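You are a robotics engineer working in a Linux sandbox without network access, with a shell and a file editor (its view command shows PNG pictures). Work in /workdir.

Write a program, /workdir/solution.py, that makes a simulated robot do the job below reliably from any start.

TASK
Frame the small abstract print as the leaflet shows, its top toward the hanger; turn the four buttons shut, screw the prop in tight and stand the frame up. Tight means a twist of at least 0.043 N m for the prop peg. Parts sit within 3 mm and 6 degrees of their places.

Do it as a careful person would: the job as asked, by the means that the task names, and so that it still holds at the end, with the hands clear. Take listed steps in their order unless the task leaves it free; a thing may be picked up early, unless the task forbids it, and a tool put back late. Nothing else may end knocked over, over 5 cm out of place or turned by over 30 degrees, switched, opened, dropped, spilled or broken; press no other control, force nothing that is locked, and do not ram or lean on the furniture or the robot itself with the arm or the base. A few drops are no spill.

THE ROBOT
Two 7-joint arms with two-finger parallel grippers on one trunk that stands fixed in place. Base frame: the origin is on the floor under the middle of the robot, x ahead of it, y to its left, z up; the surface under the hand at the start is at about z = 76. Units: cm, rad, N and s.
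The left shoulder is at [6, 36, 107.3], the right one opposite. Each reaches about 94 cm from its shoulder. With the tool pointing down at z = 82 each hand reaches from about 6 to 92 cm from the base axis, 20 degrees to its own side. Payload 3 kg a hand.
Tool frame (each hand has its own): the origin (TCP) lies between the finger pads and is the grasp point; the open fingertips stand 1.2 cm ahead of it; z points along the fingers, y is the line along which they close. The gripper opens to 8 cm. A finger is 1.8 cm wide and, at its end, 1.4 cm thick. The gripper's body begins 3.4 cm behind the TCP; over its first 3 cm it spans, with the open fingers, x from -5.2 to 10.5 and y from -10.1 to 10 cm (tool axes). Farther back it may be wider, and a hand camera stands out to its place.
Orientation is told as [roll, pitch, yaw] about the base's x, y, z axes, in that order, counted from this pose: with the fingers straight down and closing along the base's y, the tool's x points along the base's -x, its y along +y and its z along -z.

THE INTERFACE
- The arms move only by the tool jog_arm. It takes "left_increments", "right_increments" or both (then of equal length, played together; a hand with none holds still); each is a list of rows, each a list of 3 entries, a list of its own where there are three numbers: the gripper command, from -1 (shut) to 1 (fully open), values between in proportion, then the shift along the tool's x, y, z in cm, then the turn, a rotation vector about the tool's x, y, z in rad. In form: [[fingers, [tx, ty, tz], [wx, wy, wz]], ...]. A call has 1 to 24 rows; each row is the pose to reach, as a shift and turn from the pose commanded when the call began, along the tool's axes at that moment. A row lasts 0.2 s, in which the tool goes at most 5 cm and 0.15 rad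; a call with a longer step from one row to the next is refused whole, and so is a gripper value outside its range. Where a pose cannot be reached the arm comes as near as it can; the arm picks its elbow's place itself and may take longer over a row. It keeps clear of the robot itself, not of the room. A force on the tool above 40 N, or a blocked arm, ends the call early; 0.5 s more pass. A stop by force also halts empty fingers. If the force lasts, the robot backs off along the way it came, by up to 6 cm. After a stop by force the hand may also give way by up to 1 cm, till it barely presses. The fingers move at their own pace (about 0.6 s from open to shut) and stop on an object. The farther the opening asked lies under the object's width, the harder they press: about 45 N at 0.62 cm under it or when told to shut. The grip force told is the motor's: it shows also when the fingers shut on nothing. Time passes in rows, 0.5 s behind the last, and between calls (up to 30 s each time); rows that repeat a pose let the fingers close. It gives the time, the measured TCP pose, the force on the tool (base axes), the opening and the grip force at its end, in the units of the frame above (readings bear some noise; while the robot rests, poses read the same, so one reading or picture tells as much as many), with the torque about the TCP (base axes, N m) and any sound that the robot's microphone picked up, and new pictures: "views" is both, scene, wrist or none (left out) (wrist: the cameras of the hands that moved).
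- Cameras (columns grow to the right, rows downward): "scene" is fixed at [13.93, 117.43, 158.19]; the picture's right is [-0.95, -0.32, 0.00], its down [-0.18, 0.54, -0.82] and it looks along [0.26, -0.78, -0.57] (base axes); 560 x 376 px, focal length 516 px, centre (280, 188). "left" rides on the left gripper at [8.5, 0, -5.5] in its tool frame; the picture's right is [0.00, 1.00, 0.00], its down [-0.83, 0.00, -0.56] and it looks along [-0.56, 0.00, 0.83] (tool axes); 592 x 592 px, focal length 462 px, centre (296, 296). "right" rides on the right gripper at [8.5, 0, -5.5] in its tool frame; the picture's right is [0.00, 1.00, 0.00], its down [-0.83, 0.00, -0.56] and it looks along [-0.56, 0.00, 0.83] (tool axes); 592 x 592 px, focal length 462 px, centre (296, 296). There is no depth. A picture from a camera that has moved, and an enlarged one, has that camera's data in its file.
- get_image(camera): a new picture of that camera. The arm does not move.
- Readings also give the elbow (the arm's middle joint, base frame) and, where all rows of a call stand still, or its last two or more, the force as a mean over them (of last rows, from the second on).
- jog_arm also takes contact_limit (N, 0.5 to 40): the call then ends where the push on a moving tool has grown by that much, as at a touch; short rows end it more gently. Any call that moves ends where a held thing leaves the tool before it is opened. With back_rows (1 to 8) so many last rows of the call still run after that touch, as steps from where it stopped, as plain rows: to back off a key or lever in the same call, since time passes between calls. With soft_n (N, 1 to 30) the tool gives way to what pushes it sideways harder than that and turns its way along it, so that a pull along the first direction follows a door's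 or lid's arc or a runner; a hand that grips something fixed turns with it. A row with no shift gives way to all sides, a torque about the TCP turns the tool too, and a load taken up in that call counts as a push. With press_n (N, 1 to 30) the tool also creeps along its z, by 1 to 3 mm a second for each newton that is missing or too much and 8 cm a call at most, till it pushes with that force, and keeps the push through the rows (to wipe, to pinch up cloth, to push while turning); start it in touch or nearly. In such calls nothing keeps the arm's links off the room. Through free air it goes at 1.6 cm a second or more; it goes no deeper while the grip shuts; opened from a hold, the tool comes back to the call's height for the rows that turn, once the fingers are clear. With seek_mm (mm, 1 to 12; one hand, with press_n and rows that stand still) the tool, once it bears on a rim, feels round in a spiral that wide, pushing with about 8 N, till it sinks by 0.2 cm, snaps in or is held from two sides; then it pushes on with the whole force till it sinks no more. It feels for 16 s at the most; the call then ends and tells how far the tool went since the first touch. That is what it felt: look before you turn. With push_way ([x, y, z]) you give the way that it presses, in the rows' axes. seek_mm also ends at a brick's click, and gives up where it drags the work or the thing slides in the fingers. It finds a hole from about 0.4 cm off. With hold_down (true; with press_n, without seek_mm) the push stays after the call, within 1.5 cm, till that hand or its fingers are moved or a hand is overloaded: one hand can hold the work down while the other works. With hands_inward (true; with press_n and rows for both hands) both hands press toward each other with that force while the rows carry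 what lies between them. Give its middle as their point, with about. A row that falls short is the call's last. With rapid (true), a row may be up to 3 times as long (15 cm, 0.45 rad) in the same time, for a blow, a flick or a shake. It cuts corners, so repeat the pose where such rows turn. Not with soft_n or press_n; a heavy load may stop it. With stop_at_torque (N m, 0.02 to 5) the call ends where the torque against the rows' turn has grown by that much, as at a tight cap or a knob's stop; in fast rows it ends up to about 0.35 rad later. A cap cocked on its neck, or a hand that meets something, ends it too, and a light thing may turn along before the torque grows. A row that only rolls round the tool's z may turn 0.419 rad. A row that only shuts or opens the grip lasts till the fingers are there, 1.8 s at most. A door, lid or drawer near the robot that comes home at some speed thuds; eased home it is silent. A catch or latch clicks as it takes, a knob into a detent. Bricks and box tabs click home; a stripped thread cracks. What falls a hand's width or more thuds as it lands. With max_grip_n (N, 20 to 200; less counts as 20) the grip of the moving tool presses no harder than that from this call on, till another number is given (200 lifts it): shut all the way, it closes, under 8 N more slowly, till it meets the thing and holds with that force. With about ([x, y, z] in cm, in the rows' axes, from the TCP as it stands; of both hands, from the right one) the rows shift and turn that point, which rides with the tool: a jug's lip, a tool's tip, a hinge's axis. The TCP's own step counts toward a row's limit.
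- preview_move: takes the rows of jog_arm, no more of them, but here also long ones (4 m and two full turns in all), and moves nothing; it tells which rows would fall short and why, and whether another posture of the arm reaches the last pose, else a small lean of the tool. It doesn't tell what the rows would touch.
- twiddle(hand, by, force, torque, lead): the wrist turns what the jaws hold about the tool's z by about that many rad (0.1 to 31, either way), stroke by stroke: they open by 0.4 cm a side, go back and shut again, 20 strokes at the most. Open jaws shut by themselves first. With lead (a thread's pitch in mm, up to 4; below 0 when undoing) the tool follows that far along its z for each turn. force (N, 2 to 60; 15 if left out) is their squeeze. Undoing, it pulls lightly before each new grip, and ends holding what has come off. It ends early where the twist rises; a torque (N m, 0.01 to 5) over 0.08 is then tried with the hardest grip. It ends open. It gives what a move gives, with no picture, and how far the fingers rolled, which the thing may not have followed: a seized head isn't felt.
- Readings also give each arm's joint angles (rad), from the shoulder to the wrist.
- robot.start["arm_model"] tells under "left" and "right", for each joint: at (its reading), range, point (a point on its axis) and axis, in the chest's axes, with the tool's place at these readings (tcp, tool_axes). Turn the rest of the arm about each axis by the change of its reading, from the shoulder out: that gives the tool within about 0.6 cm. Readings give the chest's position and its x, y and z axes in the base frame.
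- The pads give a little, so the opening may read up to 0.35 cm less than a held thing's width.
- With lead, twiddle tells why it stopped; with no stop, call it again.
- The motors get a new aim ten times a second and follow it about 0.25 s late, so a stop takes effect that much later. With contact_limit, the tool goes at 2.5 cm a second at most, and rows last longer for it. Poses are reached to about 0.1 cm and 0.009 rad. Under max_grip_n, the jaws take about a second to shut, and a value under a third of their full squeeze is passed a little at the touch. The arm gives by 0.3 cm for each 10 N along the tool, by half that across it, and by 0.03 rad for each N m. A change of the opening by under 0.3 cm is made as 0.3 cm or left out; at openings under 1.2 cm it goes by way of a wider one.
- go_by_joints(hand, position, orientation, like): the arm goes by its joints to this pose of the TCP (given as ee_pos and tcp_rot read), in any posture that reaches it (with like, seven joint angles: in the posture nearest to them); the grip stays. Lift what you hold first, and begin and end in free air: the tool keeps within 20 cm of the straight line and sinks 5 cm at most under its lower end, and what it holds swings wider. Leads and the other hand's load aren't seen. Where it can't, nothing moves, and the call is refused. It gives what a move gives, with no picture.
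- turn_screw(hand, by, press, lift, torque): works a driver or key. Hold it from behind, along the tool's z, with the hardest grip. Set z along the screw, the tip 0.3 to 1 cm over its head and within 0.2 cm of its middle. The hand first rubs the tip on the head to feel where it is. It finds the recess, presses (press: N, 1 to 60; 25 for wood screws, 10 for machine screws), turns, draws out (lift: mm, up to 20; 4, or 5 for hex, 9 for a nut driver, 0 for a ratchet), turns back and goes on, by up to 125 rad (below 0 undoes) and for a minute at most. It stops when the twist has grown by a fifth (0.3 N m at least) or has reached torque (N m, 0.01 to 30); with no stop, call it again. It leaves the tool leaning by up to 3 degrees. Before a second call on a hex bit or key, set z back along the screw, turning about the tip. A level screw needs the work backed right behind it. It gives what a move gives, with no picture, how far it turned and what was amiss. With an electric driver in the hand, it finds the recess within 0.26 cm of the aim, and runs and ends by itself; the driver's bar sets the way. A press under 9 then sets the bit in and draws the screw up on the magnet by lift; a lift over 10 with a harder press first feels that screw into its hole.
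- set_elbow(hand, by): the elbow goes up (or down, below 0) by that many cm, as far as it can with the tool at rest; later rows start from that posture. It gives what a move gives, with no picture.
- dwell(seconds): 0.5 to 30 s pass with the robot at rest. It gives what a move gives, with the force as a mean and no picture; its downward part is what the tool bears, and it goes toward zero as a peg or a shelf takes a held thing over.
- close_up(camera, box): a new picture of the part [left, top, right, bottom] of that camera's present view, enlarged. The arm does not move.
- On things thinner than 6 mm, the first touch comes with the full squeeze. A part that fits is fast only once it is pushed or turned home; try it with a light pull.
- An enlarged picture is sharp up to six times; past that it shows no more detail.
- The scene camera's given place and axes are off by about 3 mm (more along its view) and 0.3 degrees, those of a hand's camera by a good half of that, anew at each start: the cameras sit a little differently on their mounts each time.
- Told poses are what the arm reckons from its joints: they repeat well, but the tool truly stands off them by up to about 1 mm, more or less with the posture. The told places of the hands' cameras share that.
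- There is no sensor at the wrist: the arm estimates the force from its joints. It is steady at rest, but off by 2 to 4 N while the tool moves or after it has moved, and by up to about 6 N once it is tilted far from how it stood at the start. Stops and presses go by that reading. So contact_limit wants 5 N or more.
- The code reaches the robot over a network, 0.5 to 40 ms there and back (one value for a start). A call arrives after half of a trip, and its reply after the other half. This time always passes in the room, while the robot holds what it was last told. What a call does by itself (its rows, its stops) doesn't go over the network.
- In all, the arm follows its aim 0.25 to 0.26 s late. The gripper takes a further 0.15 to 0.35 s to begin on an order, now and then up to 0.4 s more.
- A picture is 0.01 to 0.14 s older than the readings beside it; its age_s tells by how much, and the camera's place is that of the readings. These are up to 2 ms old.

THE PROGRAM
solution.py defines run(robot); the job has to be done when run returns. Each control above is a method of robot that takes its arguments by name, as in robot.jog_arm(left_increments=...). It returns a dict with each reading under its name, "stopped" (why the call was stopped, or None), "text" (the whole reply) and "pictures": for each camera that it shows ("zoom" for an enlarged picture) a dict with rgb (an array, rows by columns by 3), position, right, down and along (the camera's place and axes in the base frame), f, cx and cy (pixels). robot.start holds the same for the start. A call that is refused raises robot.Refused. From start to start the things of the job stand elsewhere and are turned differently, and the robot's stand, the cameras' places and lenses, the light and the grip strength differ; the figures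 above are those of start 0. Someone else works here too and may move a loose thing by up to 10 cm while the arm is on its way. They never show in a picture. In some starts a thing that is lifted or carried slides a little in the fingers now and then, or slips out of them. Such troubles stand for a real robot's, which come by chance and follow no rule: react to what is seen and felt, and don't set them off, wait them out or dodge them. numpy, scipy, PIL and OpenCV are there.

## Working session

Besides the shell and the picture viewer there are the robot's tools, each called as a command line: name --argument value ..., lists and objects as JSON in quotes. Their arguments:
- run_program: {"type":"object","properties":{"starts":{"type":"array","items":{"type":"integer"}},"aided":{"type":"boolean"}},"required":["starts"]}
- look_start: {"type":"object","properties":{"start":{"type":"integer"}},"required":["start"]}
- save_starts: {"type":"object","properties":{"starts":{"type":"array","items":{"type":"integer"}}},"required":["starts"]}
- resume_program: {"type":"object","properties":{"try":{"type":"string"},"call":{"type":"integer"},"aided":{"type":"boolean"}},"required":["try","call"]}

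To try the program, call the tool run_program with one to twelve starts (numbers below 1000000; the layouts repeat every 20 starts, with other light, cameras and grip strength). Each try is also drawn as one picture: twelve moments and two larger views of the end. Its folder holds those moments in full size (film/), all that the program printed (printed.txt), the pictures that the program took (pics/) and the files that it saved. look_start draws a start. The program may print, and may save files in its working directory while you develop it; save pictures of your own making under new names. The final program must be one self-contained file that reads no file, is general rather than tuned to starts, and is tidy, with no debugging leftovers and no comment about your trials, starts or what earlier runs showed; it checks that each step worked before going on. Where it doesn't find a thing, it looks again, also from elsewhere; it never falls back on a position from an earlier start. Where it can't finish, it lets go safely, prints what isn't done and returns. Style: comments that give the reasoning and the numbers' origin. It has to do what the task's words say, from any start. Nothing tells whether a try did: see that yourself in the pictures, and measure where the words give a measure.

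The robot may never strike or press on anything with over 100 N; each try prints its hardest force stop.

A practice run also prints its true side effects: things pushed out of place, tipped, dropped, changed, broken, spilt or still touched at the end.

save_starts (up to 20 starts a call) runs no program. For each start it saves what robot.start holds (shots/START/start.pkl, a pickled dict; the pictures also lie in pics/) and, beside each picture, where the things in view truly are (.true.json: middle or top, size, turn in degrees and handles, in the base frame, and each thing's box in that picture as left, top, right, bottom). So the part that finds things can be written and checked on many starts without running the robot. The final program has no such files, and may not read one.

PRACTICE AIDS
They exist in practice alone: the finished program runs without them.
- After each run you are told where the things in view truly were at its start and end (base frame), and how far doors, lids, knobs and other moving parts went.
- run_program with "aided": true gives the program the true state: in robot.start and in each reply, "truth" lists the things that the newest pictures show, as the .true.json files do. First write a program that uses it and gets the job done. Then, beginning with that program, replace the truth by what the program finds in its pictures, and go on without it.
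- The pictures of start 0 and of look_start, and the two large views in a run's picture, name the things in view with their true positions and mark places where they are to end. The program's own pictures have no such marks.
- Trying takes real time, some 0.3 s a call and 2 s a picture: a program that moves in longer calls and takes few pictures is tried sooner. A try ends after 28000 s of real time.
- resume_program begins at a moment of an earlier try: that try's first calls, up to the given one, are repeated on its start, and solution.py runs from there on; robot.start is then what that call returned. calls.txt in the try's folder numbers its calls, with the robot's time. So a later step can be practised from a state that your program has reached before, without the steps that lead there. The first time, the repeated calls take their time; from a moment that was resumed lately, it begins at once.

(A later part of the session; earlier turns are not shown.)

```bash
cd /workdir && sed -n 570,1000p solution.py
```

```text
    v = least_squares(misfit, np.zeros(10 + 6 * len(views)), loss="soft_l1").x
    return nudge(v[:6] * spread), frame * in_plane(*v[6:9])


# ---------------------------------------------------------------- handling
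# Pane and print are wider than the jaws open, so they are pinched by their faces at the edge that overhangs the
# rails. The gripper's body reaches 10 cm to the side, 3.4 cm behind the TCP. With the TCP 3.2 cm over the table,
# the fingers have to point down by 54 degrees for the body to clear it; any steeper, the pinch slips more easily.
PINCH_PITCH = deg(56)
BITE = 1.15           # so much of the 1.75 cm pad gets under a plate before the finger meets the board
DRAWN = 0.7           # the plate is first drawn out so far over the board's end; at this pitch, half of that adds to the bite
BODY_CORNER = np.array([0, PLATE[1] + 9.5, 0])   # where the body then comes lowest, from the plate's middle
BODY_ROOM = 3.2       # it is 2 cm to either side there, and the rest is margin
CARRY_TILT = deg(42)  # the flattest tilt at which the body clears the table while a plate's low edge is in the frame
HANDOVER = deg(40)    # the frame's roll at which the body of a hand on its raised rail is well clear of the table
STANDING = deg(108)   # the frame's pitch 1 degree before the peg, 3.3 cm from its bottom edge, meets the table
NEAREST = 37          # x at which a hand with a plate still passes in front of its own shoulder
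REACH = 78            # from the shoulder, with the fingers pointing down at the table and the arm not yet stretched
SEARCH = 12           # somebody may have moved a thing by up to 10 cm


def under_edge(edge, inward, pitch, opening, overlap, camera):
    """The tool pose, pitched down toward `inward`, whose lower pad bears on `edge` at `overlap` from its tip.

    Of the two such poses, it is the one with the hand's camera toward `camera`.
    """
    z = inward * math.cos(pitch) - Z * math.sin(pitch)
    x = np.cross(Z, inward)
    x *= np.sign(x @ camera)
    up = inward * math.sin(pitch) + Z * math.cos(pitch)
    return Pose(edge + up * opening / 2 + z * (overlap - TIP), np.array([x, np.cross(z, x), z]).T)


def slant_gap(slant, overlap):
    """The opening at which one pad is on a plate's edge and the other's tip on its face."""
    return overlap * math.tan(slant) + THICK / math.cos(slant)


def from_above(hand, plate, y, depth):
    """The tool pose with the fingertips `depth` under the plate's face, at y on its cross line.

    The elbow does not fold enough for a wrist under 32 cm from the shoulder, so for a nearer plate the hand
    leans out by up to 15 degrees, which dips the tips' corners by 2 mm, and goes up to 1.5 cm farther along
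    the plate. Any farther, a finger would come down on a button when the plate is laid in.
    """
    near = np.interp(hand.span(plate([0, y, 0])), [26, 34], [1, 0])
    return plate * Pose([1.5 * near, y, TIP - depth + 0.2 * near], turn(Y, deg(15) * near) @ DOWN)


def entering(frame, seat, tilt, gap, height):
    """A plate with its left side raised by tilt, its low edge `gap` from the rebate's right wall and `height` over seat."""
    return frame * Pose([0, gap - REBATE[1], seat + height], turn(X, tilt)) * Pose([0, PLATE[1], THICK])


def raised(foot, pitch, roll):
    """The frame with its bottom left corner on the table at foot, its right side raised by roll and its top by pitch."""
    heel = Z * FRAME_DEPTH * max(-math.cos(pitch), 0)    # past upright it stands on its back edge
    return foot * Pose(heel, turn(Y, pitch) @ turn(X, -roll)) * Pose(-CORNER)


class Job:
    """The steps of the job. `held` is always a part's pose in the axes of the tool that holds it."""

    def __init__(self, robot):
        self.cell = Cell(robot)
        self.left, self.right = self.cell.left, self.cell.right
        self.frame = None      # as last seen
        self.places = {}       # the plates on their rails, as last seen
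        self.bench = None      # x and y of the free place between the two boards
        self.laid = 0          # plates in the frame

    @property
    def seat(self):
        """The height, from the frame's back, on which the next plate comes to lie."""
        return LEDGE + self.laid * THICK

    # ------------------------------------------------------------ the two hands
    def other(self, hand):
        return self.right if hand is self.left else self.left

    def hand_for(self, *points):
        """The hand that has all the points nearest to the middle of its reach, which runs from 26 cm to REACH."""
        return min((self.left, self.right), key=lambda hand: max(abs(hand.span(p) - (26 + REACH) / 2) for p in points))

    def home(self, hand):
        """High and out to the side, where the other hand does not meet it, and short of the tall things at the back."""
        return camera_pose([28, 50 * hand.side, TABLE + 48], [46, 50 * hand.side, TABLE])

    def unwind(self, hand):
        """Go back to the plain posture, elbow up and joints 3, 5 and 7 at zero, from which each joint has room to turn.

        The hand may swing 20 cm wide on the way, so the left one first leaves the side where the lamp hangs.
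        """
        free = self.home(hand).shifted(Y * (-38 if hand is self.left else 14))
        hand.move(free)
        hand.swing(free, [-0.5 * (hand is self.left), -0.6, 0, 2.3, 0, 1.6, 0])

    def park(self, hand):
        if not close(hand.aim, self.home(hand), 0.01, 0.01):
            self.unwind(hand)
            hand.move(self.home(hand))

    # ------------------------------------------------------------ looking
    def picture(self, hand):
        self.cell.rest()    # a picture is older than the camera's place that is told with it
        return View(self.cell.call("get_image", camera=hand.name)["pictures"][hand.name], hand.mount_error)

    def look(self, hand, eye, target, down=X):
        """A picture from eye. If the arm falls short of it, the picture from where it got to will serve."""
        hand.move(camera_pose(eye, target, down))
        return self.picture(hand)

    def look_down(self, hand, part, aside=(0, 0)):
        """A picture from 34 cm over the part, where a pixel is 0.7 mm, or from as near to there as the arm reaches well."""
        return self.look(hand, [np.clip(part.p[0] - 2 + aside[0], 28, 52), part.p[1] + aside[1], TABLE + 37], part.p)

    def find(self, hand, part, guess, reach=SEARCH):
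        """Search for the part from 52 cm up, where the picture spans 70 cm, from one viewpoint after another."""
        hand.asked = 8
        for dx, dy in ((0, 0), (-SEARCH, 0), (SEARCH, 0), (0, -SEARCH), (0, SEARCH)):
            target = guess.p + [dx, dy, 0]
            view = self.look(hand, [np.clip(target[0] - 20, 26, 45), target[1], TABLE + 52], target)
            pose, hits = fit_loosely(view, part.edges, search(view, part, guess, reach))
            if sound(hits) and hits.min() > 0.5:
                return flat(pose, guess.p[2])
        raise Trouble(f"the {part.name} is nowhere to be seen")

    def measure(self, hand, part, guess, look):
        """The part's exact pose in a picture that look(guess) takes; if it has gone from there, it is sought first."""
        for _ in range(3):
            view = look(guess)
            pose, hits = fit(view, part.edges, guess)
            if sound(hits):
                return pose, view
            if self.other(hand).asked > 0:    # an empty hand gets out of the picture
                self.park(self.other(hand))
            guess = self.find(hand, part, guess)
        raise Trouble(f"the {part.name} does not show clearly")

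    def measure_plate(self, hand, part, aside=(0, 0)):
        self.places[part.name], _ = self.measure(hand, part, self.places[part.name], lambda at: self.look_down(hand, at, aside))
        return self.places[part.name]

    def measure_frame(self, hand, look):
        frame, view = self.measure(hand, THE_FRAME if self.laid < 4 else THE_FULL_FRAME, self.frame, look)
        # The outline is the same from both ends, so the end with the hanger is carried over.
        self.frame = frame if abs(wrap(frame.yaw - self.frame.yaw)) < math.pi / 2 else frame * in_plane(0, 0, math.pi)
        return view

    def inspect_frame(self, hand):
        return self.measure_frame(hand, lambda frame: self.look_down(hand, frame))

    def watch_frame(self, hand):
        """Measure the frame from 18 cm to the hand's own side, where it can stay while the other hand works."""
        def look(frame):
            aside = frame.R[:, 1] * hand.side
            eye = frame.p + aside * 18 + Z * 33
            return self.look(hand, [min(eye[0], 62), *eye[1:]], frame.p + Z * 4, aside)
        return self.measure_frame(hand, look)

    def calibrate(self, hand):
        """Look at the frame from above and from three sides. The camera's error turns with the hand; the frame does not."""
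        self.frame = self.find(hand, THE_FRAME, self.frame)
        views = [self.look_down(hand, self.frame)]
        for yaw in (80, 0, -80)[::hand.side]:
            way = turn(Z, deg(yaw)) @ X
            views.append(self.look(hand, self.frame.p - way * 17 + Z * 31, self.frame.p, way))
        hand.mount_error, self.frame = fit_mount(views, self.frame)
        self.park(hand)

    def survey(self):
        """The frame lies between two boards: pane and mount on its left; print, backing and peg on its right."""
        self.park(self.right)
        self.park(self.left)
        # The first search covers all that both hands reach: 28 cm each way from the middle of it.
        self.frame = self.find(self.left, THE_FRAME, level(52, 10, TABLE + FRAME_DEPTH, 0), 28)
        self.park(self.left)
        # The nearer plate of each board is some 20 cm to the side of the frame, and the two boards are abreast.
        x, y = self.frame.p[:2]
        picture = self.find(self.right, THE_PRINT, level(x - 7, y - 21, ON_RAILS, 0), SEARCH + 2)
        self.park(self.right)
        mount = self.find(self.left, THE_MOUNT, level(picture.p[0], y + 19, ON_RAILS, 0))
        self.park(self.left)
        self.places = {THE_PANE.name: mount * in_plane(0, PAIR, 0), THE_MOUNT.name: mount,
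                       THE_PRINT.name: picture, THE_BACKING.name: picture * in_plane(0, -PAIR, 0)}
        self.bench = np.array([picture.p[0], (picture.p[1] + mount.p[1]) / 2])
        self.calibrate(self.right)
        self.calibrate(self.left)

    # ------------------------------------------------------------ the frame
    def place_frame(self):
        """Lay the frame between the boards, hanger toward the robot, far enough back to leave room to pinch the print."""
        hand, corner = self.left, self.places[THE_PRINT.name](BODY_CORNER)
        # Reach is short back there, so the last 1.2 cm of that room are made by drawing the print forward.
        goal = level(corner[0] + FRAME[0] + BODY_ROOM - 1.2, self.bench[1], TABLE + FRAME_DEPTH, 0)
        for _ in range(4):
            view = self.inspect_frame(hand)
            top, bottom = (view.coolness(self.frame, [end * (FRAME[0] + REBATE[0]) / 2, 0, 0], [0.25, 1.5]) for end in (-1, 1))
            if bottom < top:    # the hanger is brass
                self.frame = self.frame * in_plane(0, 0, math.pi)
            if close(self.frame, goal, 1.0, deg(4)):
                return
            self.move_frame(hand, goal)
        raise Trouble("the frame could not be laid in place")

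    def move_frame(self, hand, goal):
        """Carry the frame by its near rail, 3 mm over the table. To turn round it has to rise over the boards' rails."""
        end = min((-1, 1), key=lambda s: self.frame([s, 0, 0])[0])
        half_turn = end == 1
        rail = self.frame([end * (FRAME[0] + REBATE[0]) / 2, 0, self.seat + 0.2 + TIP])
        grip = tool_down(rail, wrap(self.frame.yaw, math.pi) + hand.side * math.pi / 2 * (1 if half_turn else -1))
        hand.asked = 3.0
        hand.go(grip.shifted(Z * 8), grip.shifted(Z * 2))
        if hand.take(grip, FRAME[0] - REBATE[0], 12):
            held, start = grip.inv() * self.frame, self.frame.shifted(Z * (4.5 if half_turn else 0.3))
            # A half turn goes clockwise, the way in which the wrist has room.
            angle = wrap(goal.yaw - self.frame.yaw + math.pi / 2 * half_turn) - math.pi / 2 * half_turn
            path = [start.turned(Z, angle * s, start.p).shifted((goal.p - self.frame.p) * s) * held.inv()
                    for s in np.linspace(0, 1, 31 if half_turn else 11)]
            if not (hand.move(path[0], step=1.5) or hand.follow(path)):
                hand.move(goal.shifted(Z * 0.4) * held.inv(), step=0.6)
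                hand.move(goal.shifted(Z * 0.05) * held.inv(), step=0.08)    # slowly, so that it does not knock
            self.frame = flat(hand.pose * held, goal.p[2])
        hand.jaws(3)
        hand.go(hand.aim.shifted(Z * 10))

    def pull_frame(self):
        """Draw the frame forward, with the fingertips behind its near rail, to where it will have room to stand."""
        x, y = self.bench
        # The right hand brings backing and peg, so it has to reach the boss. Under x = 35 the elbows fold too tightly.
        goal = max(min(x, self.right.farthest(y, REACH - 2) - BOSS), x - 7, 35)
        for _ in range(3):
            if self.frame.p[0] < goal + 1.5:
                return
            # The fingers, 1.8 cm wide, go down 4 mm clear of the rail.
            hook = tool_down(self.frame([0.9 + 0.4 - REBATE[0], 0, self.seat + TIP]), self.frame.yaw)
            way = X * (goal - self.frame.p[0])
            hand = self.hand_for(hook.p, hook.p + way)
            self.park(self.other(hand))
            hand.asked = 8
            hand.go(hook.shifted(Z * 8), hook.shifted(Z))
            hand.move(hook.shifted(-Z * 0.1), step=0.3)
            hand.move(hand.aim.shifted(way - X * 0.4), step=1)
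            hand.go(hand.aim.shifted(X * 0.2 + Z * 10))
            self.frame = self.frame.shifted(way)
            self.inspect_frame(hand)
        raise Trouble("the frame could not be drawn forward")

    # ------------------------------------------------------------ taking a plate by its edge
    def draw(self, hand, plate, way):
        """Slide the plate over its rails with both fingertips on its face. Aimed 1.5 mm low, they press with 5 N."""
        touch = from_above(hand, plate, 0, 0.15)
        hand.asked = 6    # the tips then stay between the rails' ends
        if not hand.move(touch.shifted(Z * 8), touch.shifted(Z * 0.8)):
            hand.move(touch, touch.shifted(way), step=0.3)
        hand.go(hand.aim.shifted(Z * 8))

    def pinch_up(self, hand, plate, overlap, camera):
        """Close on the plate's left edge from aslant, one pad under it, and raise that edge till the pads lie flat."""
        inward = -plate.R[:, 1]
        edge = plate([0, PLATE[1], -THICK])
        up = inward * math.sin(PINCH_PITCH) + Z * math.cos(PINCH_PITCH)
        gap = slant_gap(PINCH_PITCH, overlap)
        # Of 7 mm to spare, 5.5 are under the plate: the upper tip has to land first, or the lower pad shoves the plate away.
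        hand.asked = gap + 0.7
        start = under_edge(edge - up * 0.55, inward, PINCH_PITCH, hand.asked, overlap, camera)
        back = -start.R[:, 2]
        if camera @ X > 0:
            # The wrist has the room to turn half round only clockwise, and to turn back only with joint 5 near zero.
            hand.go(tool_down(start.p + Z * 18, -math.pi / 2))
            hand.swing(start.shifted(back * 3 + Z * 8), [-0.2, 0.7, 0.9, 2.6, 0, -0.1, -2.6])
        hand.go(start.shifted(back * 3 + Z * 8), start.shifted(back * 3))
        if hand.follow([start.shifted(back * d) for d in (2, 1.2, 0.6, 0.2, 0)], contact_limit=12):
            return False
        hand.jaws(0, max_grip_n=HARD)
        if hand.read("opening") < gap / 2:
            return False
        radius = PLATE[1] + RAIL_END    # the plate tips about the rails' far ends

        def rolled(s):
            tilt, pitch = CARRY_TILT * s, PINCH_PITCH + (CARRY_TILT - PINCH_PITCH) * s
            at = edge + radius * (Z * math.sin(tilt) + inward * (1 - math.cos(tilt)))
            return under_edge(at, inward, pitch, slant_gap(pitch - tilt, overlap), overlap, camera)
        if not hand.follow([rolled(s) for s in np.linspace(0, 1, 21)[1:]]):
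            hand.move(hand.aim.shifted(Z * 5), step=1.5)
        return hand.holds(THICK)

    def pick_by_edge(self, part, aside, camera):
        """Pinch the plate at the middle of its left edge, once it has been drawn to where there is room. Returns the bite."""
        hand, first = self.left, None
        for attempt in range(1, 17):
            self.unwind(hand)
            plate = self.measure_plate(hand, part, aside)
            if first is None or not close(plate, first, 5, deg(20)):    # farther than a failed pinch can shove it
                first = plate
            # The gripper's body has to clear the frame, and the lower finger the board's end.
            # Every fourth round the plate is tried where it lies.
            x, y, _ = self.frame.inv()(plate(BODY_CORNER))
            forward = np.clip(x + FRAME[0] + BODY_ROOM, 0, 3) if abs(y) < FRAME[1] + 8 else 0
            outward = DRAWN - first.inv()(plate.p)[1]
            bite = BITE + np.clip(DRAWN - outward, 0, DRAWN) / 2
            if attempt % 4 and (forward > 0.6 or not -0.4 < outward < 0.3):
                way = plate.R @ [-forward, outward, 0]
                self.draw(hand, plate, way)
                self.places[part.name] = plate.shifted(way)
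            elif self.pinch_up(hand, plate, bite, camera):
                return bite
            else:
                hand.jaws(3)
                hand.go(hand.aim.shifted(-hand.aim.R[:, 2] * 3))
                hand.go(tool_down(hand.aim.p + Z * 10, -math.pi / 2 * (camera @ X > 0)))
        raise Trouble(f"the {part.name} could not be picked up")

    def turn_over(self, hand):
        """Roll the plate half round. With the fingers pointing down the wrist has the room for that."""
        x, y = hand.aim.p[:2]
        over = turn(hand.aim.R[:, 2], math.pi) @ hand.aim.R
        hand.go(tool_down([x, y, TABLE + 26], -math.pi / 2))    # the plate hangs 13 cm down, and the peg stands 9 cm high
        self.unwind(hand)
        hand.go(Pose([max(x, NEAREST + 3), self.frame.p[1] + 10, TABLE + 30], over))

    # ------------------------------------------------------------ putting a plate in
    def in_hand(self, hand, model, held):
        """How the plate lies in the hand, as the other hand sees it."""
        watcher = self.other(hand)
        for _ in range(3):
            view, found = self.picture(watcher), []
            for reach in (0.25, 0.8, 2):    # the smaller the slide, the likelier
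                plate, hits = fit(view, model, hand.pose * held, reach, deg(5) * reach, PINCHED, held.inv().p)
                # The gripper hides up to half of a plate, and the pane shows only against the table. A piece of
                # an end and a long side place it. Had it slid farther than the pads are long, it would be gone.
                end, side = hits[:-2].max(), hits[-2:].max()
                if end >= 0.3 and side >= 0.5 and np.linalg.norm((plate * held.inv()).p - hand.pose.p) < 1.5:
                    found.append((hits.mean() - 0.1 * reach, hand.pose.inv() * plate))
            if found:
                return max(found, key=lambda candidate: candidate[0])[1], view
            watcher.move(watcher.aim.shifted([3, 2 * watcher.side, 0]))
        raise Trouble("the plate does not show in the hand")

    def line_up(self, hand, model, place, held):
        """Bring the plate to the place, within half of its 1 mm of play lengthwise and at its corners.

        The arm sticks on tiny moves, so it corrects by coming anew from above; and the plate may slide between
        the pads at any time, so each round ends with a look. The last rounds allow all of the play. Returns how
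        the plate rides on the aim, or None if it has not come to its place or the frame has left its own.
        """
        bias = in_plane(0, 0, 0)
        for slack in (1, 1, 1, 1, 1.5, 2):
            aim = place * bias * held.inv()
            hand.go(aim.shifted(Z * 1.5), aim, step=1)
            lag = place.inv() * hand.pose * held
            bias = in_plane(-0.6 * lag.p[0], 0, -0.6 * lag.yaw) * bias    # only part of the arm's lag repeats
            held, view = self.in_hand(hand, model, held)
            miss = place.inv() * hand.pose * held
            if abs(miss.p[0]) < 0.045 * slack and abs(miss.yaw) < deg(0.35) * slack and np.linalg.norm(miss.p[1:]) < 0.25:
                return hand.aim.inv() * place * Pose([0, *miss.p[1:]]) if still_there(view, self.frame) else None
        return None

    def offer_up(self, hand, model, tilt, held, check=None):
        """Carry the tilted plate to 5 mm over the frame's back, under the other hand's eye. Returns how it rides on the aim.

        Its low edge keeps 5 mm from the rebate's right wall, so that only its place lengthwise has to be exact.
        """
        start = hand.aim
        for _ in range(3):
            self.watch_frame(self.other(hand))
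            high = entering(self.frame, self.seat, tilt, 0.5, 6) * held.inv()
            between = Pose([max(start.p[0], NEAREST), high.p[1], max(high.p[2], start.p[2])], high.R)
            hand.go(between, high)
            held, view = self.in_hand(hand, model, held)
            if check:
                check(view, hand.pose * held)
            if still_there(view, self.frame):
                riding = self.line_up(hand, model, entering(self.frame, self.seat, tilt, 0.45, 0.5 - self.seat), held)
                if riding:
                    return riding
            hand.go(high, between, start)
        raise Trouble("the plate could not be lined up with the frame")

    def lay_in(self, model, overlap, check=None):
        """Set the pinched plate's low edge in the rebate, let it down on the lower finger, and draw that out."""
        hand, seat, tilted = self.left, self.seat, Pose([0, 0, 0], turn(X, CARRY_TILT))
        held = under_edge(tilted([0, PLATE[1], -THICK]), -Y, CARRY_TILT, THICK, overlap, -X).inv() * tilted
        held = self.offer_up(hand, model, CARRY_TILT, held, check)
        hand.move(*[entering(self.frame, seat, CARRY_TILT, gap, 0.1) * held.inv() for gap in (0.45, 0.2)], step=0.3)
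        hand.jaws(1.5)
        inward = -self.frame.R[:, 1]
        along, overlap = self.frame.inv()(hand.aim.p)[0], TIP - held([0, PLATE[1], -THICK])[2]

        def lowered(tilt, pitch, opening, overlap):
            edge = entering(self.frame, seat, tilt, THICK * math.sin(tilt), 0)([along, PLATE[1], -THICK])
            return under_edge(edge, inward, pitch, opening, overlap, -X)
        # The hand steepens, to keep its body off the table, and opens, to keep the upper finger off the plate. The steep
        # pad also urges the plate against the far wall. It ends with the 1.35 cm thick finger 2.5 mm over the frame.
        end_pitch, end_overlap = deg(70), 0.7
        end_tilt = math.asin((0.25 + 1.35 * math.cos(end_pitch) + end_overlap * math.sin(end_pitch) - seat) / (2 * PLATE[1]))
        stages = np.linspace([CARRY_TILT - deg(3), CARRY_TILT, 1.5, overlap], [end_tilt, end_pitch, 9.5, end_overlap], 17)[1:]
        stages[:, 2] = np.minimum(stages[:, 2], 5.5)
        hand.follow([lowered(*stage) for stage in stages], stages[:, 2])
        hand.move(hand.aim.shifted(-inward * 1.0), step=0.15)
        hand.go(hand.aim.shifted(Z * 4))

    def feel(self, hand, x):
        """How far over its seat the top plate lies at x, felt with the open fingertips near its two sides."""
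        seat = self.seat
        touch = tool_down(self.frame([x, 0, seat + TIP]), self.frame.yaw)
        hand.asked = 7.6    # the tips then come down on the mount's border, not in its window
        across = Pose([*hand.aim.p[:2], touch.p[2] + 2.5 - seat], hand.aim.R)
        hand.go(across, touch.shifted(Z * (2 - seat)), touch.shifted(Z * (0.6 - seat)))
        # It goes down in steps of 1 mm, then of half that, and 1 mm past the seat at the most: 3 N on the pane.
        heights = np.r_[np.arange(0.5 - seat, 0.2, -0.1), np.arange(0.2, -0.11, -0.05)]
        hand.follow([touch.shifted(Z * z) for z in heights], contact_limit=6)
        return hand.pose.p[2] - touch.p[2]

    def settle(self, hand, part):
        """Check that the plate lies flat on its seat. One that has caught on the rim is 3 mm or more high, and is rubbed in."""
        self.laid += 1
        for _ in range(4):
            ends = min(4.5, hand.farthest(self.frame.p[1], REACH) - self.frame.p[0]), -4.5    # short of the boss
            seated = all(self.feel(hand, x) < 0.18 for x in ends)
            if not seated:
                rub = [hand.aim.shifted(self.frame.R @ [dx, dy, 0]) for dx, dy in ((0, -0.3), (-0.4, -0.3), (0.4, -0.3), (0, 0.2))]
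                hand.move(*rub, step=0.15, press_n=5)
            hand.go(hand.aim.shifted(Z * 10))
            if seated:
                return
            # The frame may also have shifted, so that a finger has felt its rail.
            self.park(self.other(hand))
            self.inspect_frame(hand)
        raise Trouble(f"the {part.name} does not lie flat in the frame")
```

```bash
cd /workdir && sed -n 1000,1302p solution.py; cat dev/b.sh; cat dev/dbg.py
```

```text
    # ------------------------------------------------------------ the four plates
    def put_pane(self):
        # It is looked at from the front right, which keeps the hand away from the tall things behind it.
        bite = self.pick_by_edge(THE_PANE, (-12, -12), -X)
        self.lay_in(cool_edges, bite)
        self.settle(self.left, THE_PANE)

    def put_mount(self):
        """The mount is held across its border, one finger through the window, and lightly, since it is card."""
        hand, seat, tilt = self.left, self.seat, deg(9)
        border = PLATE[1] - WINDOW[1]
        self.unwind(hand)
        for _ in range(3):
            mount = self.measure_plate(hand, THE_MOUNT)
            grip = from_above(hand, mount, PLATE[1] - border / 2, THICK + 0.25)    # the tips 2.5 mm under the card
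            hand.asked = 3.2
            hand.go(grip.shifted(Z * 8), grip.shifted(Z * 1.5))
            hand.take(grip, border, 8, LIGHT)
            hand.move(grip.shifted(Z * 6), step=1.5)
            if hand.holds(border):
                break
        else:
            raise Trouble("the window mount could not be picked up")
        held = self.offer_up(hand, mount_edges, tilt, grip.inv() * mount)
        # The low edge goes in and up to the wall; then the held one comes down till the outer finger is 2 mm over the frame.
        low = math.asin((0.45 - seat) / (2 * PLATE[1]))
        stages = (tilt, 0.4, 0.1), (tilt, 0.05, 0.1), (low, 0, 0.05)
        hand.move(*[entering(self.frame, seat, *stage) * held.inv() for stage in stages], step=0.25)
        hand.jaws(3.2)
        hand.go(hand.aim.shifted(Z * 3))
        self.settle(hand, THE_MOUNT)

    def put_print(self):
        """The print lies face up with its top away from the robot: a half roll brings it face down, top to the hanger."""
        self.park(self.right)
        bite = self.pick_by_edge(THE_PRINT, (0, 8), X)
        self.turn_over(self.left)
        self.lay_in(plain_edges, bite, check_arrow)
        self.settle(self.left, THE_PRINT)

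    def put_backing(self):
        """The backing is held by its boss, so it can be laid right down."""
        hand, seat, tilt = self.right, self.seat, deg(5)
        self.park(self.left)
        self.watch_frame(hand)
        self.pull_frame()
        self.park(self.left)
        for _ in range(3):
            backing = self.measure_plate(hand, THE_BACKING)
            grip = tool_down(backing([BOSS, 0, TIP + 0.25]), backing.yaw)
            hand.asked = 4
            hand.go(grip.shifted(Z * 9), grip.shifted(Z * 1.5))
            hand.take(grip, 2 * BOSS_RADIUS, 8)
            hand.move(grip.shifted(Z * 5), step=1.5)
            if hand.holds(2 * BOSS_RADIUS):
                break
        else:
            raise Trouble("the backing could not be picked up")
        held = self.offer_up(hand, backing_edges, tilt, grip.inv() * backing)
        # The low edge goes in, nudges the wall to be sure of it, backs off, and the plate is pressed flat.
        stages = (tilt, 0.4, 0), (tilt, -0.05, 0), (tilt, 0.05, 0), (0, 0.05, -0.1)
        hand.move(*[entering(self.frame, seat, *stage) * held.inv() for stage in stages], step=0.2)
        hand.jaws(4)
        hand.go(hand.aim.shifted(Z * 3))
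        self.settle(hand, THE_BACKING)

    # ------------------------------------------------------------ the buttons
    def turn_buttons(self):
        """A quarter turn brings a button from along its rail to square across it. Each is checked against the frame's heading."""
        buttons = [np.array([*BUTTON * [end, side], 0]) for side in (-1, 1) for end in (1, -1)]
        hand = self.hand_for(*self.frame(buttons))
        self.park(self.right)
        self.park(self.left)
        self.inspect_frame(hand)
        for button in buttons:
            angle = 0.0
            for _ in range(3):
                heading = self.turn_button(hand, button, angle)
                self.inspect_frame(hand)
                angle = angle if heading is None else wrap(heading - self.frame.yaw)
                if angle > deg(90 - 3):    # half of the task's tolerance
                    break
            else:
                raise Trouble("a button could not be turned shut")
        self.park(hand)

    def turn_button(self, hand, button, angle):
        """Turn the button by its tab from angle to square across the rail. Returns the tab's heading, if it was held."""
        pivot, yaw = self.frame(button), self.frame.yaw + angle
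        back = -math.pi if hand is self.left else 0    # the left wrist has little room anticlockwise
        # The tips stay 5.5 mm over the frame, above the button's flat foot.
        grip = tool_down(pivot - turn(Z, yaw) @ X * TAB * np.sign(button[1]) + Z * (0.55 + TIP), yaw + back)
        between = tool_down(grip.p + Z * 12, yaw + back / 2)
        hand.asked = 2.0
        hand.go(between, grip.shifted(Z * 4), grip.shifted(Z * 1.2))
        heading = None
        if hand.take(grip, THICK, 10):
            # The button is stiff enough to swing the frame, so the frame is pressed on the table through it. The arm
            # gives 3 mm for 10 N; most of the push is made that way first, so that press_n does not overshoot.
            pushed = grip.shifted(-Z * 0.4)
            hand.move(pushed, step=0.2)
            # The pads and the wrist give by 2 degrees.
            hand.follow([pushed] * 3 + [pushed.turned(Z, a, pivot) for a in np.linspace(0, deg(92) - angle, 14)], press_n=18)
            hand.aim = hand.pose
            heading = Pose(pivot, hand.pose.R @ DOWN).yaw - back
        # The push is taken back before the fingers open.
        hand.follow([hand.aim.shifted(Z * 0.7)] * 4, [hand.asked] * 3 + [2.0])
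        hand.go(hand.aim.shifted(Z * 4), between)
        return heading

    # ------------------------------------------------------------ the peg
    def pick_peg(self, hand):
        """Take the peg by its top. The jaws centre it one way, so the camera looks along that way, to see the other."""
        foot = np.array([*self.places[THE_BACKING.name](PEG_PLACE)[:2], PEG_FOOT])
        hand.asked = 8
        # Close looks to take it alternate with wide ones to find it again.
        for reach, distance in ((3, 1), (SEARCH, 2), (3, 1), (SEARCH, 2.5), (3, 1)):
            view = self.look(hand, foot + [0, -11 * distance, PEG_LENGTH + 14 * distance], foot + Z * 5, Y)
            peg, share = find_peg(view, foot, reach)
            if share < 0.8:
                continue
            foot[:2] = peg.p[:2]
            if distance > 1:
                continue
            grip = Pose(peg(Z * (PEG_LENGTH - 1)), turn(Y, math.asin(peg.R[0, 2])) @ DOWN)
            up = -grip.R[:, 2]
            hand.asked = 4
            hand.go(grip.shifted(up * 6), grip.shifted(up * 2.5))
            hand.take(grip, 2 * PEG_RADIUS, 8)
            hand.follow([grip.shifted(up * d) for d in (0.25, 0.5, 0.75, 1, 2, 3, 4, 5, 6, 7)])    # slowly, lest it bind
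            if hand.holds(2 * PEG_RADIUS):
                return Pose(Z * (PEG_LENGTH - 1), DOWN)
            hand.asked = 8
        raise Trouble("the peg could not be picked up")

    def peg_miss(self, held):
        """The way from the peg's tip to the hole. Each camera sees both, and gives the part of it across its view."""
        boss, rows, sizes = Pose(self.frame([BOSS, 0, BOSS_TOP])), [], []
        for hand in (self.left, self.right):
            view = self.picture(hand)
            hole, rim = fit(view, boss_edges, boss, 0.6, 0, ROUND)
            peg, shank = fit(view, shank_edges, self.right.pose * held, 0.6, 0, GRIPPED)
            if rim.mean() < 0.5 or shank.mean() < 0.5:
                return None
            rows.append(unit(np.cross(Z, view.camera.p - hole.p))[:2])
            sizes.append(rows[-1] @ (hole.p - peg.p)[:2])
        return np.r_[np.linalg.solve(rows, sizes), 0]

    def enter_peg(self, hand, held):
        """Line the peg up 1.2 cm over the boss and set it in the hole's mouth. Returns whether it is there."""
        self.watch_frame(self.left)
        # Turned by 15 degrees, the gripper's wide body does not hide the peg from the left camera.
        over = Pose(self.frame([BOSS, 0, BOSS_HEIGHT + 1.2]), turn(Z, -deg(15))) * held.inv()
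        hand.go(Pose([*over.p[:2], hand.aim.p[2]], over.R))
        # The mouth guides the tip in from 1.5 mm off; the first rounds ask for better than that.
        for allowed in np.linspace(0.06, 0.15, 8):
            hand.go(over.shifted(Z * 1.5), over, step=1)
            miss = self.peg_miss(held)
            if miss is not None and np.linalg.norm(miss) < allowed:
                hand.go(over.shifted(-Z * 1.0), step=0.3)
                hand.follow([hand.aim] * 8, press_n=7)
                hand.aim = hand.pose
                miss = self.peg_miss(held)
                # In the hole's mouth the tip stands 2 mm under the boss's top.
                sunk = self.frame.inv()((hand.pose * held).p)[2] < BOSS_TOP - 0.08
                if sunk and (miss is None or np.linalg.norm(miss) < 0.25):
                    return True
            if miss is None:
                return False
            over = over.shifted(miss * 0.8)
        return False

    def screw_in_peg(self):
        hand = self.right
        held = self.pick_peg(hand)
        clear = hand.aim
        for _ in range(3):
            if self.enter_peg(hand, held):
                break
            hand.go(Pose([*hand.aim.p[:2], clear.p[2]], hand.aim.R), clear)
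        else:
            raise Trouble("the peg did not find its hole")
        # The thread has a pitch of 1 mm and about four turns. 0.065 N m is half as much again as is asked.
        # It counts as tight when a fresh grip meets that twist within half a radian.
        for _ in range(5):
            reply = self.cell.call("twiddle", hand=hand.name, by=16, force=20, torque=0.065, lead=1.0)
            hand.aim, hand.asked = hand.pose, hand.read("opening")
            if reply["stopped"] and reply["fingers rolled"] < 0.5:
                break
        else:
            raise Trouble("the peg did not come tight")
        hand.jaws(4)
        hand.go(hand.aim.shifted(Z * 8), step=2)
        self.park(hand)

    # ------------------------------------------------------------ standing the frame up
    def tip_up(self):
        """Roll the frame onto its left rail by the peg, till the right hand can take the other rail by its faces.

        Sideways, because the pads then lie square to the load and nothing twists the peg. Returns the frame's
        pose and the right hand's grip on it, or None with the frame laid down again.
        """
        left, right = self.left, self.right
        self.watch_frame(left)
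        self.park(left)
        foot = level(*self.frame(CORNER)[:2], TABLE, self.frame.yaw)
        on_peg = Pose([BOSS, 0, PEG_TOP - 2.6], DOWN)    # as low as it goes with the peg's top clear of the gripper's body
        grip = self.frame * on_peg
        left.asked = 4
        left.go(grip.shifted(Z * 12), grip.shifted(Z * 4))
        if left.take(grip, 2 * PEG_RADIUS, 8):
            # Aimed 1 mm low, the left rail keeps to the table all along.
            arc = [raised(foot.shifted(-Z * 0.1 * s), 0, HANDOVER * s) * on_peg for s in np.linspace(0, 1, 17)]
            taken = not left.follow(arc[1:]) and self.take_rail(foot, on_peg)
            if taken:
                return taken
            self.park(right)
            left.follow(arc[::-1])
        left.jaws(4)
        left.go(left.aim.shifted(Z * 12))
        return None

    def take_rail(self, foot, on_peg):
        """Held 2 cm from its top right corner, the frame has its weight right between the hand and its foot."""
        right = self.right
        on_rail = Pose([2 - FRAME[0], 0.6 - FRAME[1], -FRAME_DEPTH / 2], np.array([-X, Z, Y]).T)    # pads on the rail alone
        grip = raised(foot, 0, HANDOVER) * on_rail
        back = -grip.R[:, 2]
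        right.asked = 8
        right.go(grip.shifted(back * 10 + Z * 8 + X * max(NEAREST + 3 - grip.p[0], 0)), grip.shifted(back * 7))
        # The peg gives a little between the pads, so the frame lags behind the hand; the picture tells by how much.
        lags = [Pose(on_peg.p, turn(X, lag)) * Pose(-on_peg.p) for lag in np.radians(np.arange(-3, 10, 0.5))]
        tilted, share = best_supported(self.picture(right), flank_edges, [self.left.pose * on_peg.inv() * lag for lag in lags])
        if share < 0.3:    # the fingers hide part of the rail, but not that much
            return None
        grip = tilted * on_rail
        right.go(grip.shifted(back * 3))
        if right.take(grip, FRAME_DEPTH, 10):
            return tilted, on_rail
        right.jaws(8)
        right.go(grip.shifted(back * 7))
        return None

    def set_upright(self, tilted, on_rail):
        """Swing the frame up on its bottom left corner till it leans on the peg. Returns whether it is seen to stand."""
        left, right = self.left, self.right
        left.jaws(4)
        left.go(left.aim.shifted(-left.aim.R[:, 2] * 5))
        left.move(left.aim.shifted([-4, 6, 12]), self.home(left))
        x, y = tilted(CORNER)[:2]
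        roll = math.acos(tilted.R[2, 2])
        # The peg has to end short of the leaflet, and the wrist, 7 cm beyond the foot and 36 to its right, within reach.
        end = min(x, self.bench[0] + 10, right.farthest(y - 36, REACH - 5) - 7)
        # The roll is gone by the time that the frame is 60 degrees up, and the foot then travels 2 mm over the table.
        path = [raised(level(x + (end - x) * s, y, TABLE + 0.2 * s, tilted.yaw * (1 - s)), STANDING * s, roll * max(1 - 1.8 * s, 0))
                for s in np.linspace(0, 1, 37)]
        right.follow([frame * on_rail for frame in path])
        right.move(right.aim.shifted(-Z * 0.2), step=0.1)
        right.follow([right.aim] * 3, [2.6, 3.2, 8])    # slowly at first, so that it sinks back on the peg
        right.go(right.aim.shifted(-right.aim.R[:, 2] * 8), step=1.5)
        stands = [raised(level(end + d, y, TABLE, 0), STANDING + deg(1), 0) for d in np.arange(-1.5, 1.6, 0.15)]
        share = best_supported(self.picture(right), flank_edges, stands)[1]
        right.go(right.aim.shifted(Z * 10 - Y * 5))
        self.park(right)
        return share > 0.3

    def stand_up(self):
        for _ in range(4):
            taken = self.tip_up()
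            if taken and self.set_upright(*taken):
                return
        raise Trouble("the frame could not be stood up")

    def let_go(self):
        """Set down whatever a hand holds, right where it is, and take the hands away."""
        for hand in (self.right, self.left):
            hand.aim = hand.pose
            if hand.loaded:
                hand.move(hand.aim.shifted(Z * (TABLE + 2 - hand.aim.p[2])), step=0.25, contact_limit=5)
                hand.jaws(hand.read("opening") + 1.5)
            hand.move(hand.aim.shifted(Z * max(TABLE + 30 - hand.aim.p[2], 0)), step=2)
            self.park(hand)


def run(robot):
    job = Job(robot)
    steps = [("finding the parts", job.survey), ("laying the frame ready", job.place_frame), ("the pane", job.put_pane),
             ("the window mount", job.put_mount), ("the print", job.put_print), ("the backing", job.put_backing),
             ("the buttons", job.turn_buttons), ("the peg", job.screw_in_peg), ("standing the frame up", job.stand_up)]
    slips = 0
    while steps:
        try:
            steps[0][1]()
            steps.pop(0)
        except (Trouble, robot.Refused, ValueError) as trouble:    # a fit to a senseless picture raises ValueError
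            job.let_go()
            slips += 1
            # After a slip the step begins anew, by looking for its part.
            if not isinstance(trouble, Lost) or slips > 3:
                print(f"Stopped: {trouble}. Not done: {', '.join(name for name, _ in steps)}.")
                return
    print("The print is framed and the frame stands.")
#!/bin/sh
# usage: b.sh [extra dev file]   (dev build);  b.sh final
cd /workdir
if [ "$1" = final ]; then cat src/*.py > solution.py
elif [ -n "$1" ]; then cat src/*.py dev/dbg.py dev/$1.py > solution.py
else cat src/*.py dev/dbg.py > solution.py; fi
python3 -m py_compile solution.py


# ---- dev only
import pickle, sys, traceback
np.set_printoptions(precision=2,suppress=True,linewidth=200)
TRUTH={}; LOG=open('log.txt','w',buffering=1); NC=[0]; QMAX={}
def log(*a): print(*a,file=LOG)
SHORT={'small photo frame':'frame','small pane':'pane','window mount':'mount','small abstract print':'print','small backing board':'backing','prop peg':'peg','pane board':'paneB','print board':'printB'}
_call=Cell.call
def _logged(self,name,**k):
    try: o=_call(self,name,**k)
    except Exception as e:
        log('   REFUSED',name,e); NOTE.append('REFUSED'); raise
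    NC[0]+=1
    for l in o['text'].split('\n'):
        if any(w in l.lower() for w in ('sound','heard','thud','click','crack')): log('   ',l); NOTE.append('[%d %s]'%(NC[0],l[:60]))
    for t in o.get('truth',None) or []:
        old=TRUTH.get(t['name']); TRUTH[t['name']]=t
        if t['name'] in SHORT and (old is None or np.abs(np.subtract(old['centre'],t['centre'])).max()>0.15 or abs(old['yaw']-t['yaw'])>1):
            log('      T',SHORT[t['name']],t['centre'],t['yaw'],t['tilt'],t['foot_top_z'])
    f=sys._getframe(1); names=[]
    while f and len(names)<3:
        n=f.f_code.co_name
        if n not in('follow','move','go','take','jaws','_fl','w','look','picture','<lambda>','swing','run','_run'): names.append(n)
        if n=='run': break
        f=f.f_back
    h=k.get('hand') or k.get('camera') or ('left' if 'left_increments' in k else 'right')
    if name=='dwell': pass
    elif name in('get_image','close_up'): log(NC[0],'pic',h,'<'.join(names))
    else:
        r=lambda key:o[h+'_'+key]
        log(NC[0],h[0],name[:3],'<'.join(names[:2]),np.array(r('ee_pos')),'F',np.array(r('ft_force')),'w',r('opening'),'q',np.round(r('joint angles'),1).tolist(),o.get('stopped') or '')
    if name=='twiddle': log('   ',[l for l in o['text'].split('\n') if not l.startswith(('left_','right_','chest','clock','picture'))])
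    if o.get('stopped') and not set(names)&{'feel','screw_in_peg','enter_peg','trial'}: print(NC[0],'STOP',names[:2],o['stopped'][:80])
    return o
Cell.call=_logged
_follow=Hand.follow
def _fl(self,poses,*a,**k):
    r=_follow(self,poses,*a,**k)
    if r=='out of reach':
        t=self.cell.last['text']; m=[l for l in t.split('\n') if 'reach' in l or 'short' in l][:1]
        print(NC[0],'SHORT',self.name,poses[-1].p.round(1),self.pose.p.round(1),str(m)[55:200]); log('   SHORT',m)
    return r
Hand.follow=_fl
_fit=fit
def spy(owner,name,show):
    f=getattr(owner,name) if owner else globals()[name]
    def w(*a,**k):
        r=f(*a,**k); show(r,*a); return r
    setattr(owner,name,w) if owner else globals().__setitem__(name,w)
def ps(p): return '%s %.2f'%(p.p,math.degrees(p.yaw))
spy(None,'fit',lambda r,v,m,g,*a: log('    fit',m.__name__,ps(r[0]),'d',(g.inv()*r[0]).p,np.degrees(rotvec((g.inv()*r[0]).R)),r[1]))
spy(None,'best_supported',lambda r,*a: (log('    sup',ps(r[0]),r[1]),NOTE.append('tilt %.0f/%.2f'%(math.degrees(math.acos(r[0].R[2,2])),r[1]))))
NOTE=[]
spy(Job,'feel',lambda r,*a: (log('    feel %.2f'%r),NOTE.append('%.2f'%r)))
spy(Job,'peg_miss',lambda r,*a: (log('    pegmiss',r),NOTE.append('pm%.2f'%np.linalg.norm(r) if r is not None else 'pmNONE')))
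spy(Job,'draw',lambda r,s,h,p,w: NOTE.append('draw(%.1f %.1f)'%(w[0],w[1])))
spy(Job,'pinch_up',lambda r,*a: NOTE.append('pinch%.2f'%a[3]+('' if r else ' FAILED')))
spy(Job,'in_hand',lambda r,s,h,m,held: NOTE.append('ih(%.1f %.1f)'%tuple((held.inv()*r[0]).p[:2])) if np.abs((held.inv()*r[0]).p[:2]).max()>0.3 else None)
def _st(r,view,frame):
    p,h=_fit(view,full_frame_edges,frame,0); d=frame.inv()*p; log('    still',r,h,d.p,'%.2f'%math.degrees(d.yaw))
    if not r: NOTE.append('MOVED')
spy(None,'still_there',_st)
def _lu(r,self,hand,m,place,held):
    if r is None: NOTE.append('NOLINEUP'); return
    d=(held.inv()*r); NOTE.append('slid(%.2f %.2f %.1f)'%(d.p[0],d.p[1],math.degrees(d.yaw)) if np.abs(d.p[:2]).max()>0.2 or abs(d.yaw)>0.015 else '')
spy(Job,'line_up',_lu)
spy(Job,'turn_button',lambda r,self,*a: NOTE.append('b%.0f'%math.degrees(self.frame.yaw)))
_run=run
def run(robot):
    try: _run(robot)
    except Exception: print(traceback.format_exc()[-900:])
    print(' '.join(NOTE))
```

```bash
cd /workdir && cp solution.py dev/final_a9aee8af.py && dev/b.sh && wc -l solution.py
```

```text
1375 solution.py
```

run_program --starts '[108]' --aided true

```text
start 108: the program ran to its end; ended at 710 s after 343 calls; force stops 0; side effects: none; picture: runs/067_start108/film.png
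truly, at the start (base frame, cm): small photo frame middle [55.7, 5.1, 77.1], turned -89.0 degrees; small pane middle [41.5, 41.6, 78.7], turned -91.0 degrees; window mount middle [41.3, 25.6, 78.7], turned -91.0 degrees; small abstract print middle [40.8, -18.6, 78.7], turned -89.0 degrees; small backing board middle [41.2, -34.6, 79.2], turned 91.0 degrees; prop peg middle [53.7, -26.2, 80.7], turned -89.0 degrees; lower left turn button middle [49.5, 12.2, 78.6], turned to 0.0 degrees (shut 0.0, open 180.0); upper left turn button middle [60.0, 12.4, 78.6], turned to 0.0 degrees (shut 0.0, open 180.0); lower right turn button middle [51.8, -2.1, 78.6], turned to 0.0 degrees (shut 0.0, open 180.0); checked cloth middle [64.9, -33.2, 76.6], its own corners [[71.4, -37.8, 76.5], [73.1, -40.6, 76.3], [73.6, -40.0, 76.1], [65.2, -32.1, 77.0]], 26% lying open; spray bottle trigger middle [57.4, 48.6, 98.5], turned to -0.0 degrees (shut 0.0, open 20.0); print board middle [43.5, -26.5, 77.6], turned -89.0 degrees; pane board middle [41.4, 33.6, 77.3], turned -91.0 degrees; upper right turn button middle [62.3, -1.9, 78.6], turned to 0.0 degrees (shut 0.0, open 180.0); spray bottle middle [58.0, 45.0, 89.5], turned -80.0 degrees; dry-wipe marker middle [62.6, 34.6, 76.9], turned -108.0 degrees
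truly, at the end (base frame, cm): small photo frame middle [55.7, 0.7, 86.3], turned 90.0 degrees; small pane middle [55.7, 0.8, 86.2], turned -90.0 degrees; window mount middle [56.0, 0.8, 86.1], turned -90.0 degrees; small abstract print middle [56.3, 0.8, 86.0], turned -90.0 degrees; small backing board middle [57.1, 0.7, 85.9], turned 90.0 degrees; prop peg middle [58.7, 0.7, 77.7], turned -86.0 degrees; spray bottle trigger middle [57.4, 48.6, 98.5], turned to -0.0 degrees (shut 0.0, open 20.0); spray bottle middle [58.0, 45.0, 89.5], turned -80.0 degrees; pane board middle [41.4, 33.6, 77.3], turned -91.0 degrees
truly, parts that move: lower left turn button turns from 0 (shut) to 180 (open) degrees: 0 at the start, 0 to 89.5 on the way, 89.5 at the end; upper left turn button turns from 0 (shut) to 180 (open) degrees: 0 at the start, 0 to 90.1 on the way, 90 at the end; lower right turn button turns from 0 (shut) to 180 (open) degrees: 0 at the start, 0 to 91.7 on the way, 91.7 at the end; spray bottle trigger turns from 0 (shut) to 20 (open) degrees: -0 at the start, -0 to -0 on the way, -0 at the end; upper right turn button turns from 0 (shut) to 180 (open) degrees: 0 at the start, 0 to 92.4 on the way, 92.4 at the end; left table drawer slides from 0 (shut) to 340 (open) mm: 0 at the start, 0 to 0 on the way, 0 at the end; right table drawer slides from 0 (shut) to 340 (open) mm: 0 at the start, 0 to 0 on the way, 0 at the end
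The print is framed and the frame stands.
draw(0.0 0.7) pinch1.37  -0.02 -0.01  0.00 0.02 draw(-0.8 0.7) pinch1.43  -0.04 -0.03  -0.01 0.00 b-2 b-1 b1 b1 pm0.09 pm0.04 pm0.01 tilt 39/0.77 tilt 109/0.78
```

```bash
cd /workdir && dev/b.sh final && md5sum solution.py && ls -d runs/* | tail -2
```

```text
a9aee8af767668a317d9752a490ead47  solution.py
runs/066_start119
runs/067_start108
```

```bash
cd /workdir && grep -n -A1 " twi " runs/067_start108/log.txt | cut -c1-600; python3 - <<'E'
import difflib,re
def rd(p):
    L=[l.split() for l in open(p)]
    t=[float(l[1]) for l in L]
    return [(int(l[0]),float(l[1]),l[3],' '.join(l[4:])) for l in L]
a=rd('/workdir/runs/065_start108/calls.txt'); b=rd('/workdir/runs/067_start108/calls.txt')
print([x for x in a if x[3]][:20])
print([x for x in b if x[3]][:20])
log={}
for l in open('/workdir/runs/067_start108/log.txt'):
    m=re.match(r'(\d+) (.*)',l)
    if m: log.setdefault(int(m[1]),m[2][:70])
sm=difflib.SequenceMatcher(None,[x[2] for x in a],[x[2] for x in b],autojunk=False)
for op,i1,i2,j1,j2 in sm.get_opcodes():
    if op!='equal': print(op,[(x[0],x[1],x[2][:3]) for x in a[i1:i2]],[(x[0],x[1],x[2][:3]) for x in b[j1:j2]])
E
```

```text
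470:306 r twi screw_in_peg [49.38  0.44 86.16] F [ 2.7 -0.8 -2.2] w 1.92 q [1.3, 0.4, -0.6, 2.2, 0.4, 0.6, 2.1] 
471-    ['fingers rolled: 13.963', 'strokes: 5']
--
473:307 r twi screw_in_peg [49.31  0.48 85.99] F [ 0.5 -2.  -3.9] w 1.92 q [0.7, 0.4, -0.0, 2.2, 0.0, 0.6, -0.2] the twist at the wrist rose to the torque asked for
474-    ['fingers rolled: 10.838', 'strokes: 6', 'stopped: the twist at the wrist rose to the torque asked for']
--
476:308 r twi screw_in_peg [49.31  0.48 85.99] F [ 0.7 -0.7 -2.3] w 1.92 q [0.7, 0.4, -0.0, 2.2, 0.0, 0.6, -0.1] the twist at the wrist rose to the torque asked for
477-    ['fingers rolled: 0.035', 'strokes: 2', 'stopped: the twist at the wrist rose to the torque asked for']
[]
[]
delete [(105, 170.8, 'dwe'), (106, 170.8, 'get')] []
delete [(111, 181.2, 'jog'), (112, 182.9, 'jog'), (113, 187.3, 'jog'), (114, 191.7, 'jog'), (115, 192.8, 'jog'), (116, 196.2, 'jog'), (117, 197.1, 'go_'), (118, 198.4, 'jog'), (119, 199.9, 'jog'), (120, 201.0, 'dwe'), (121, 201.1, 'get')] []
```

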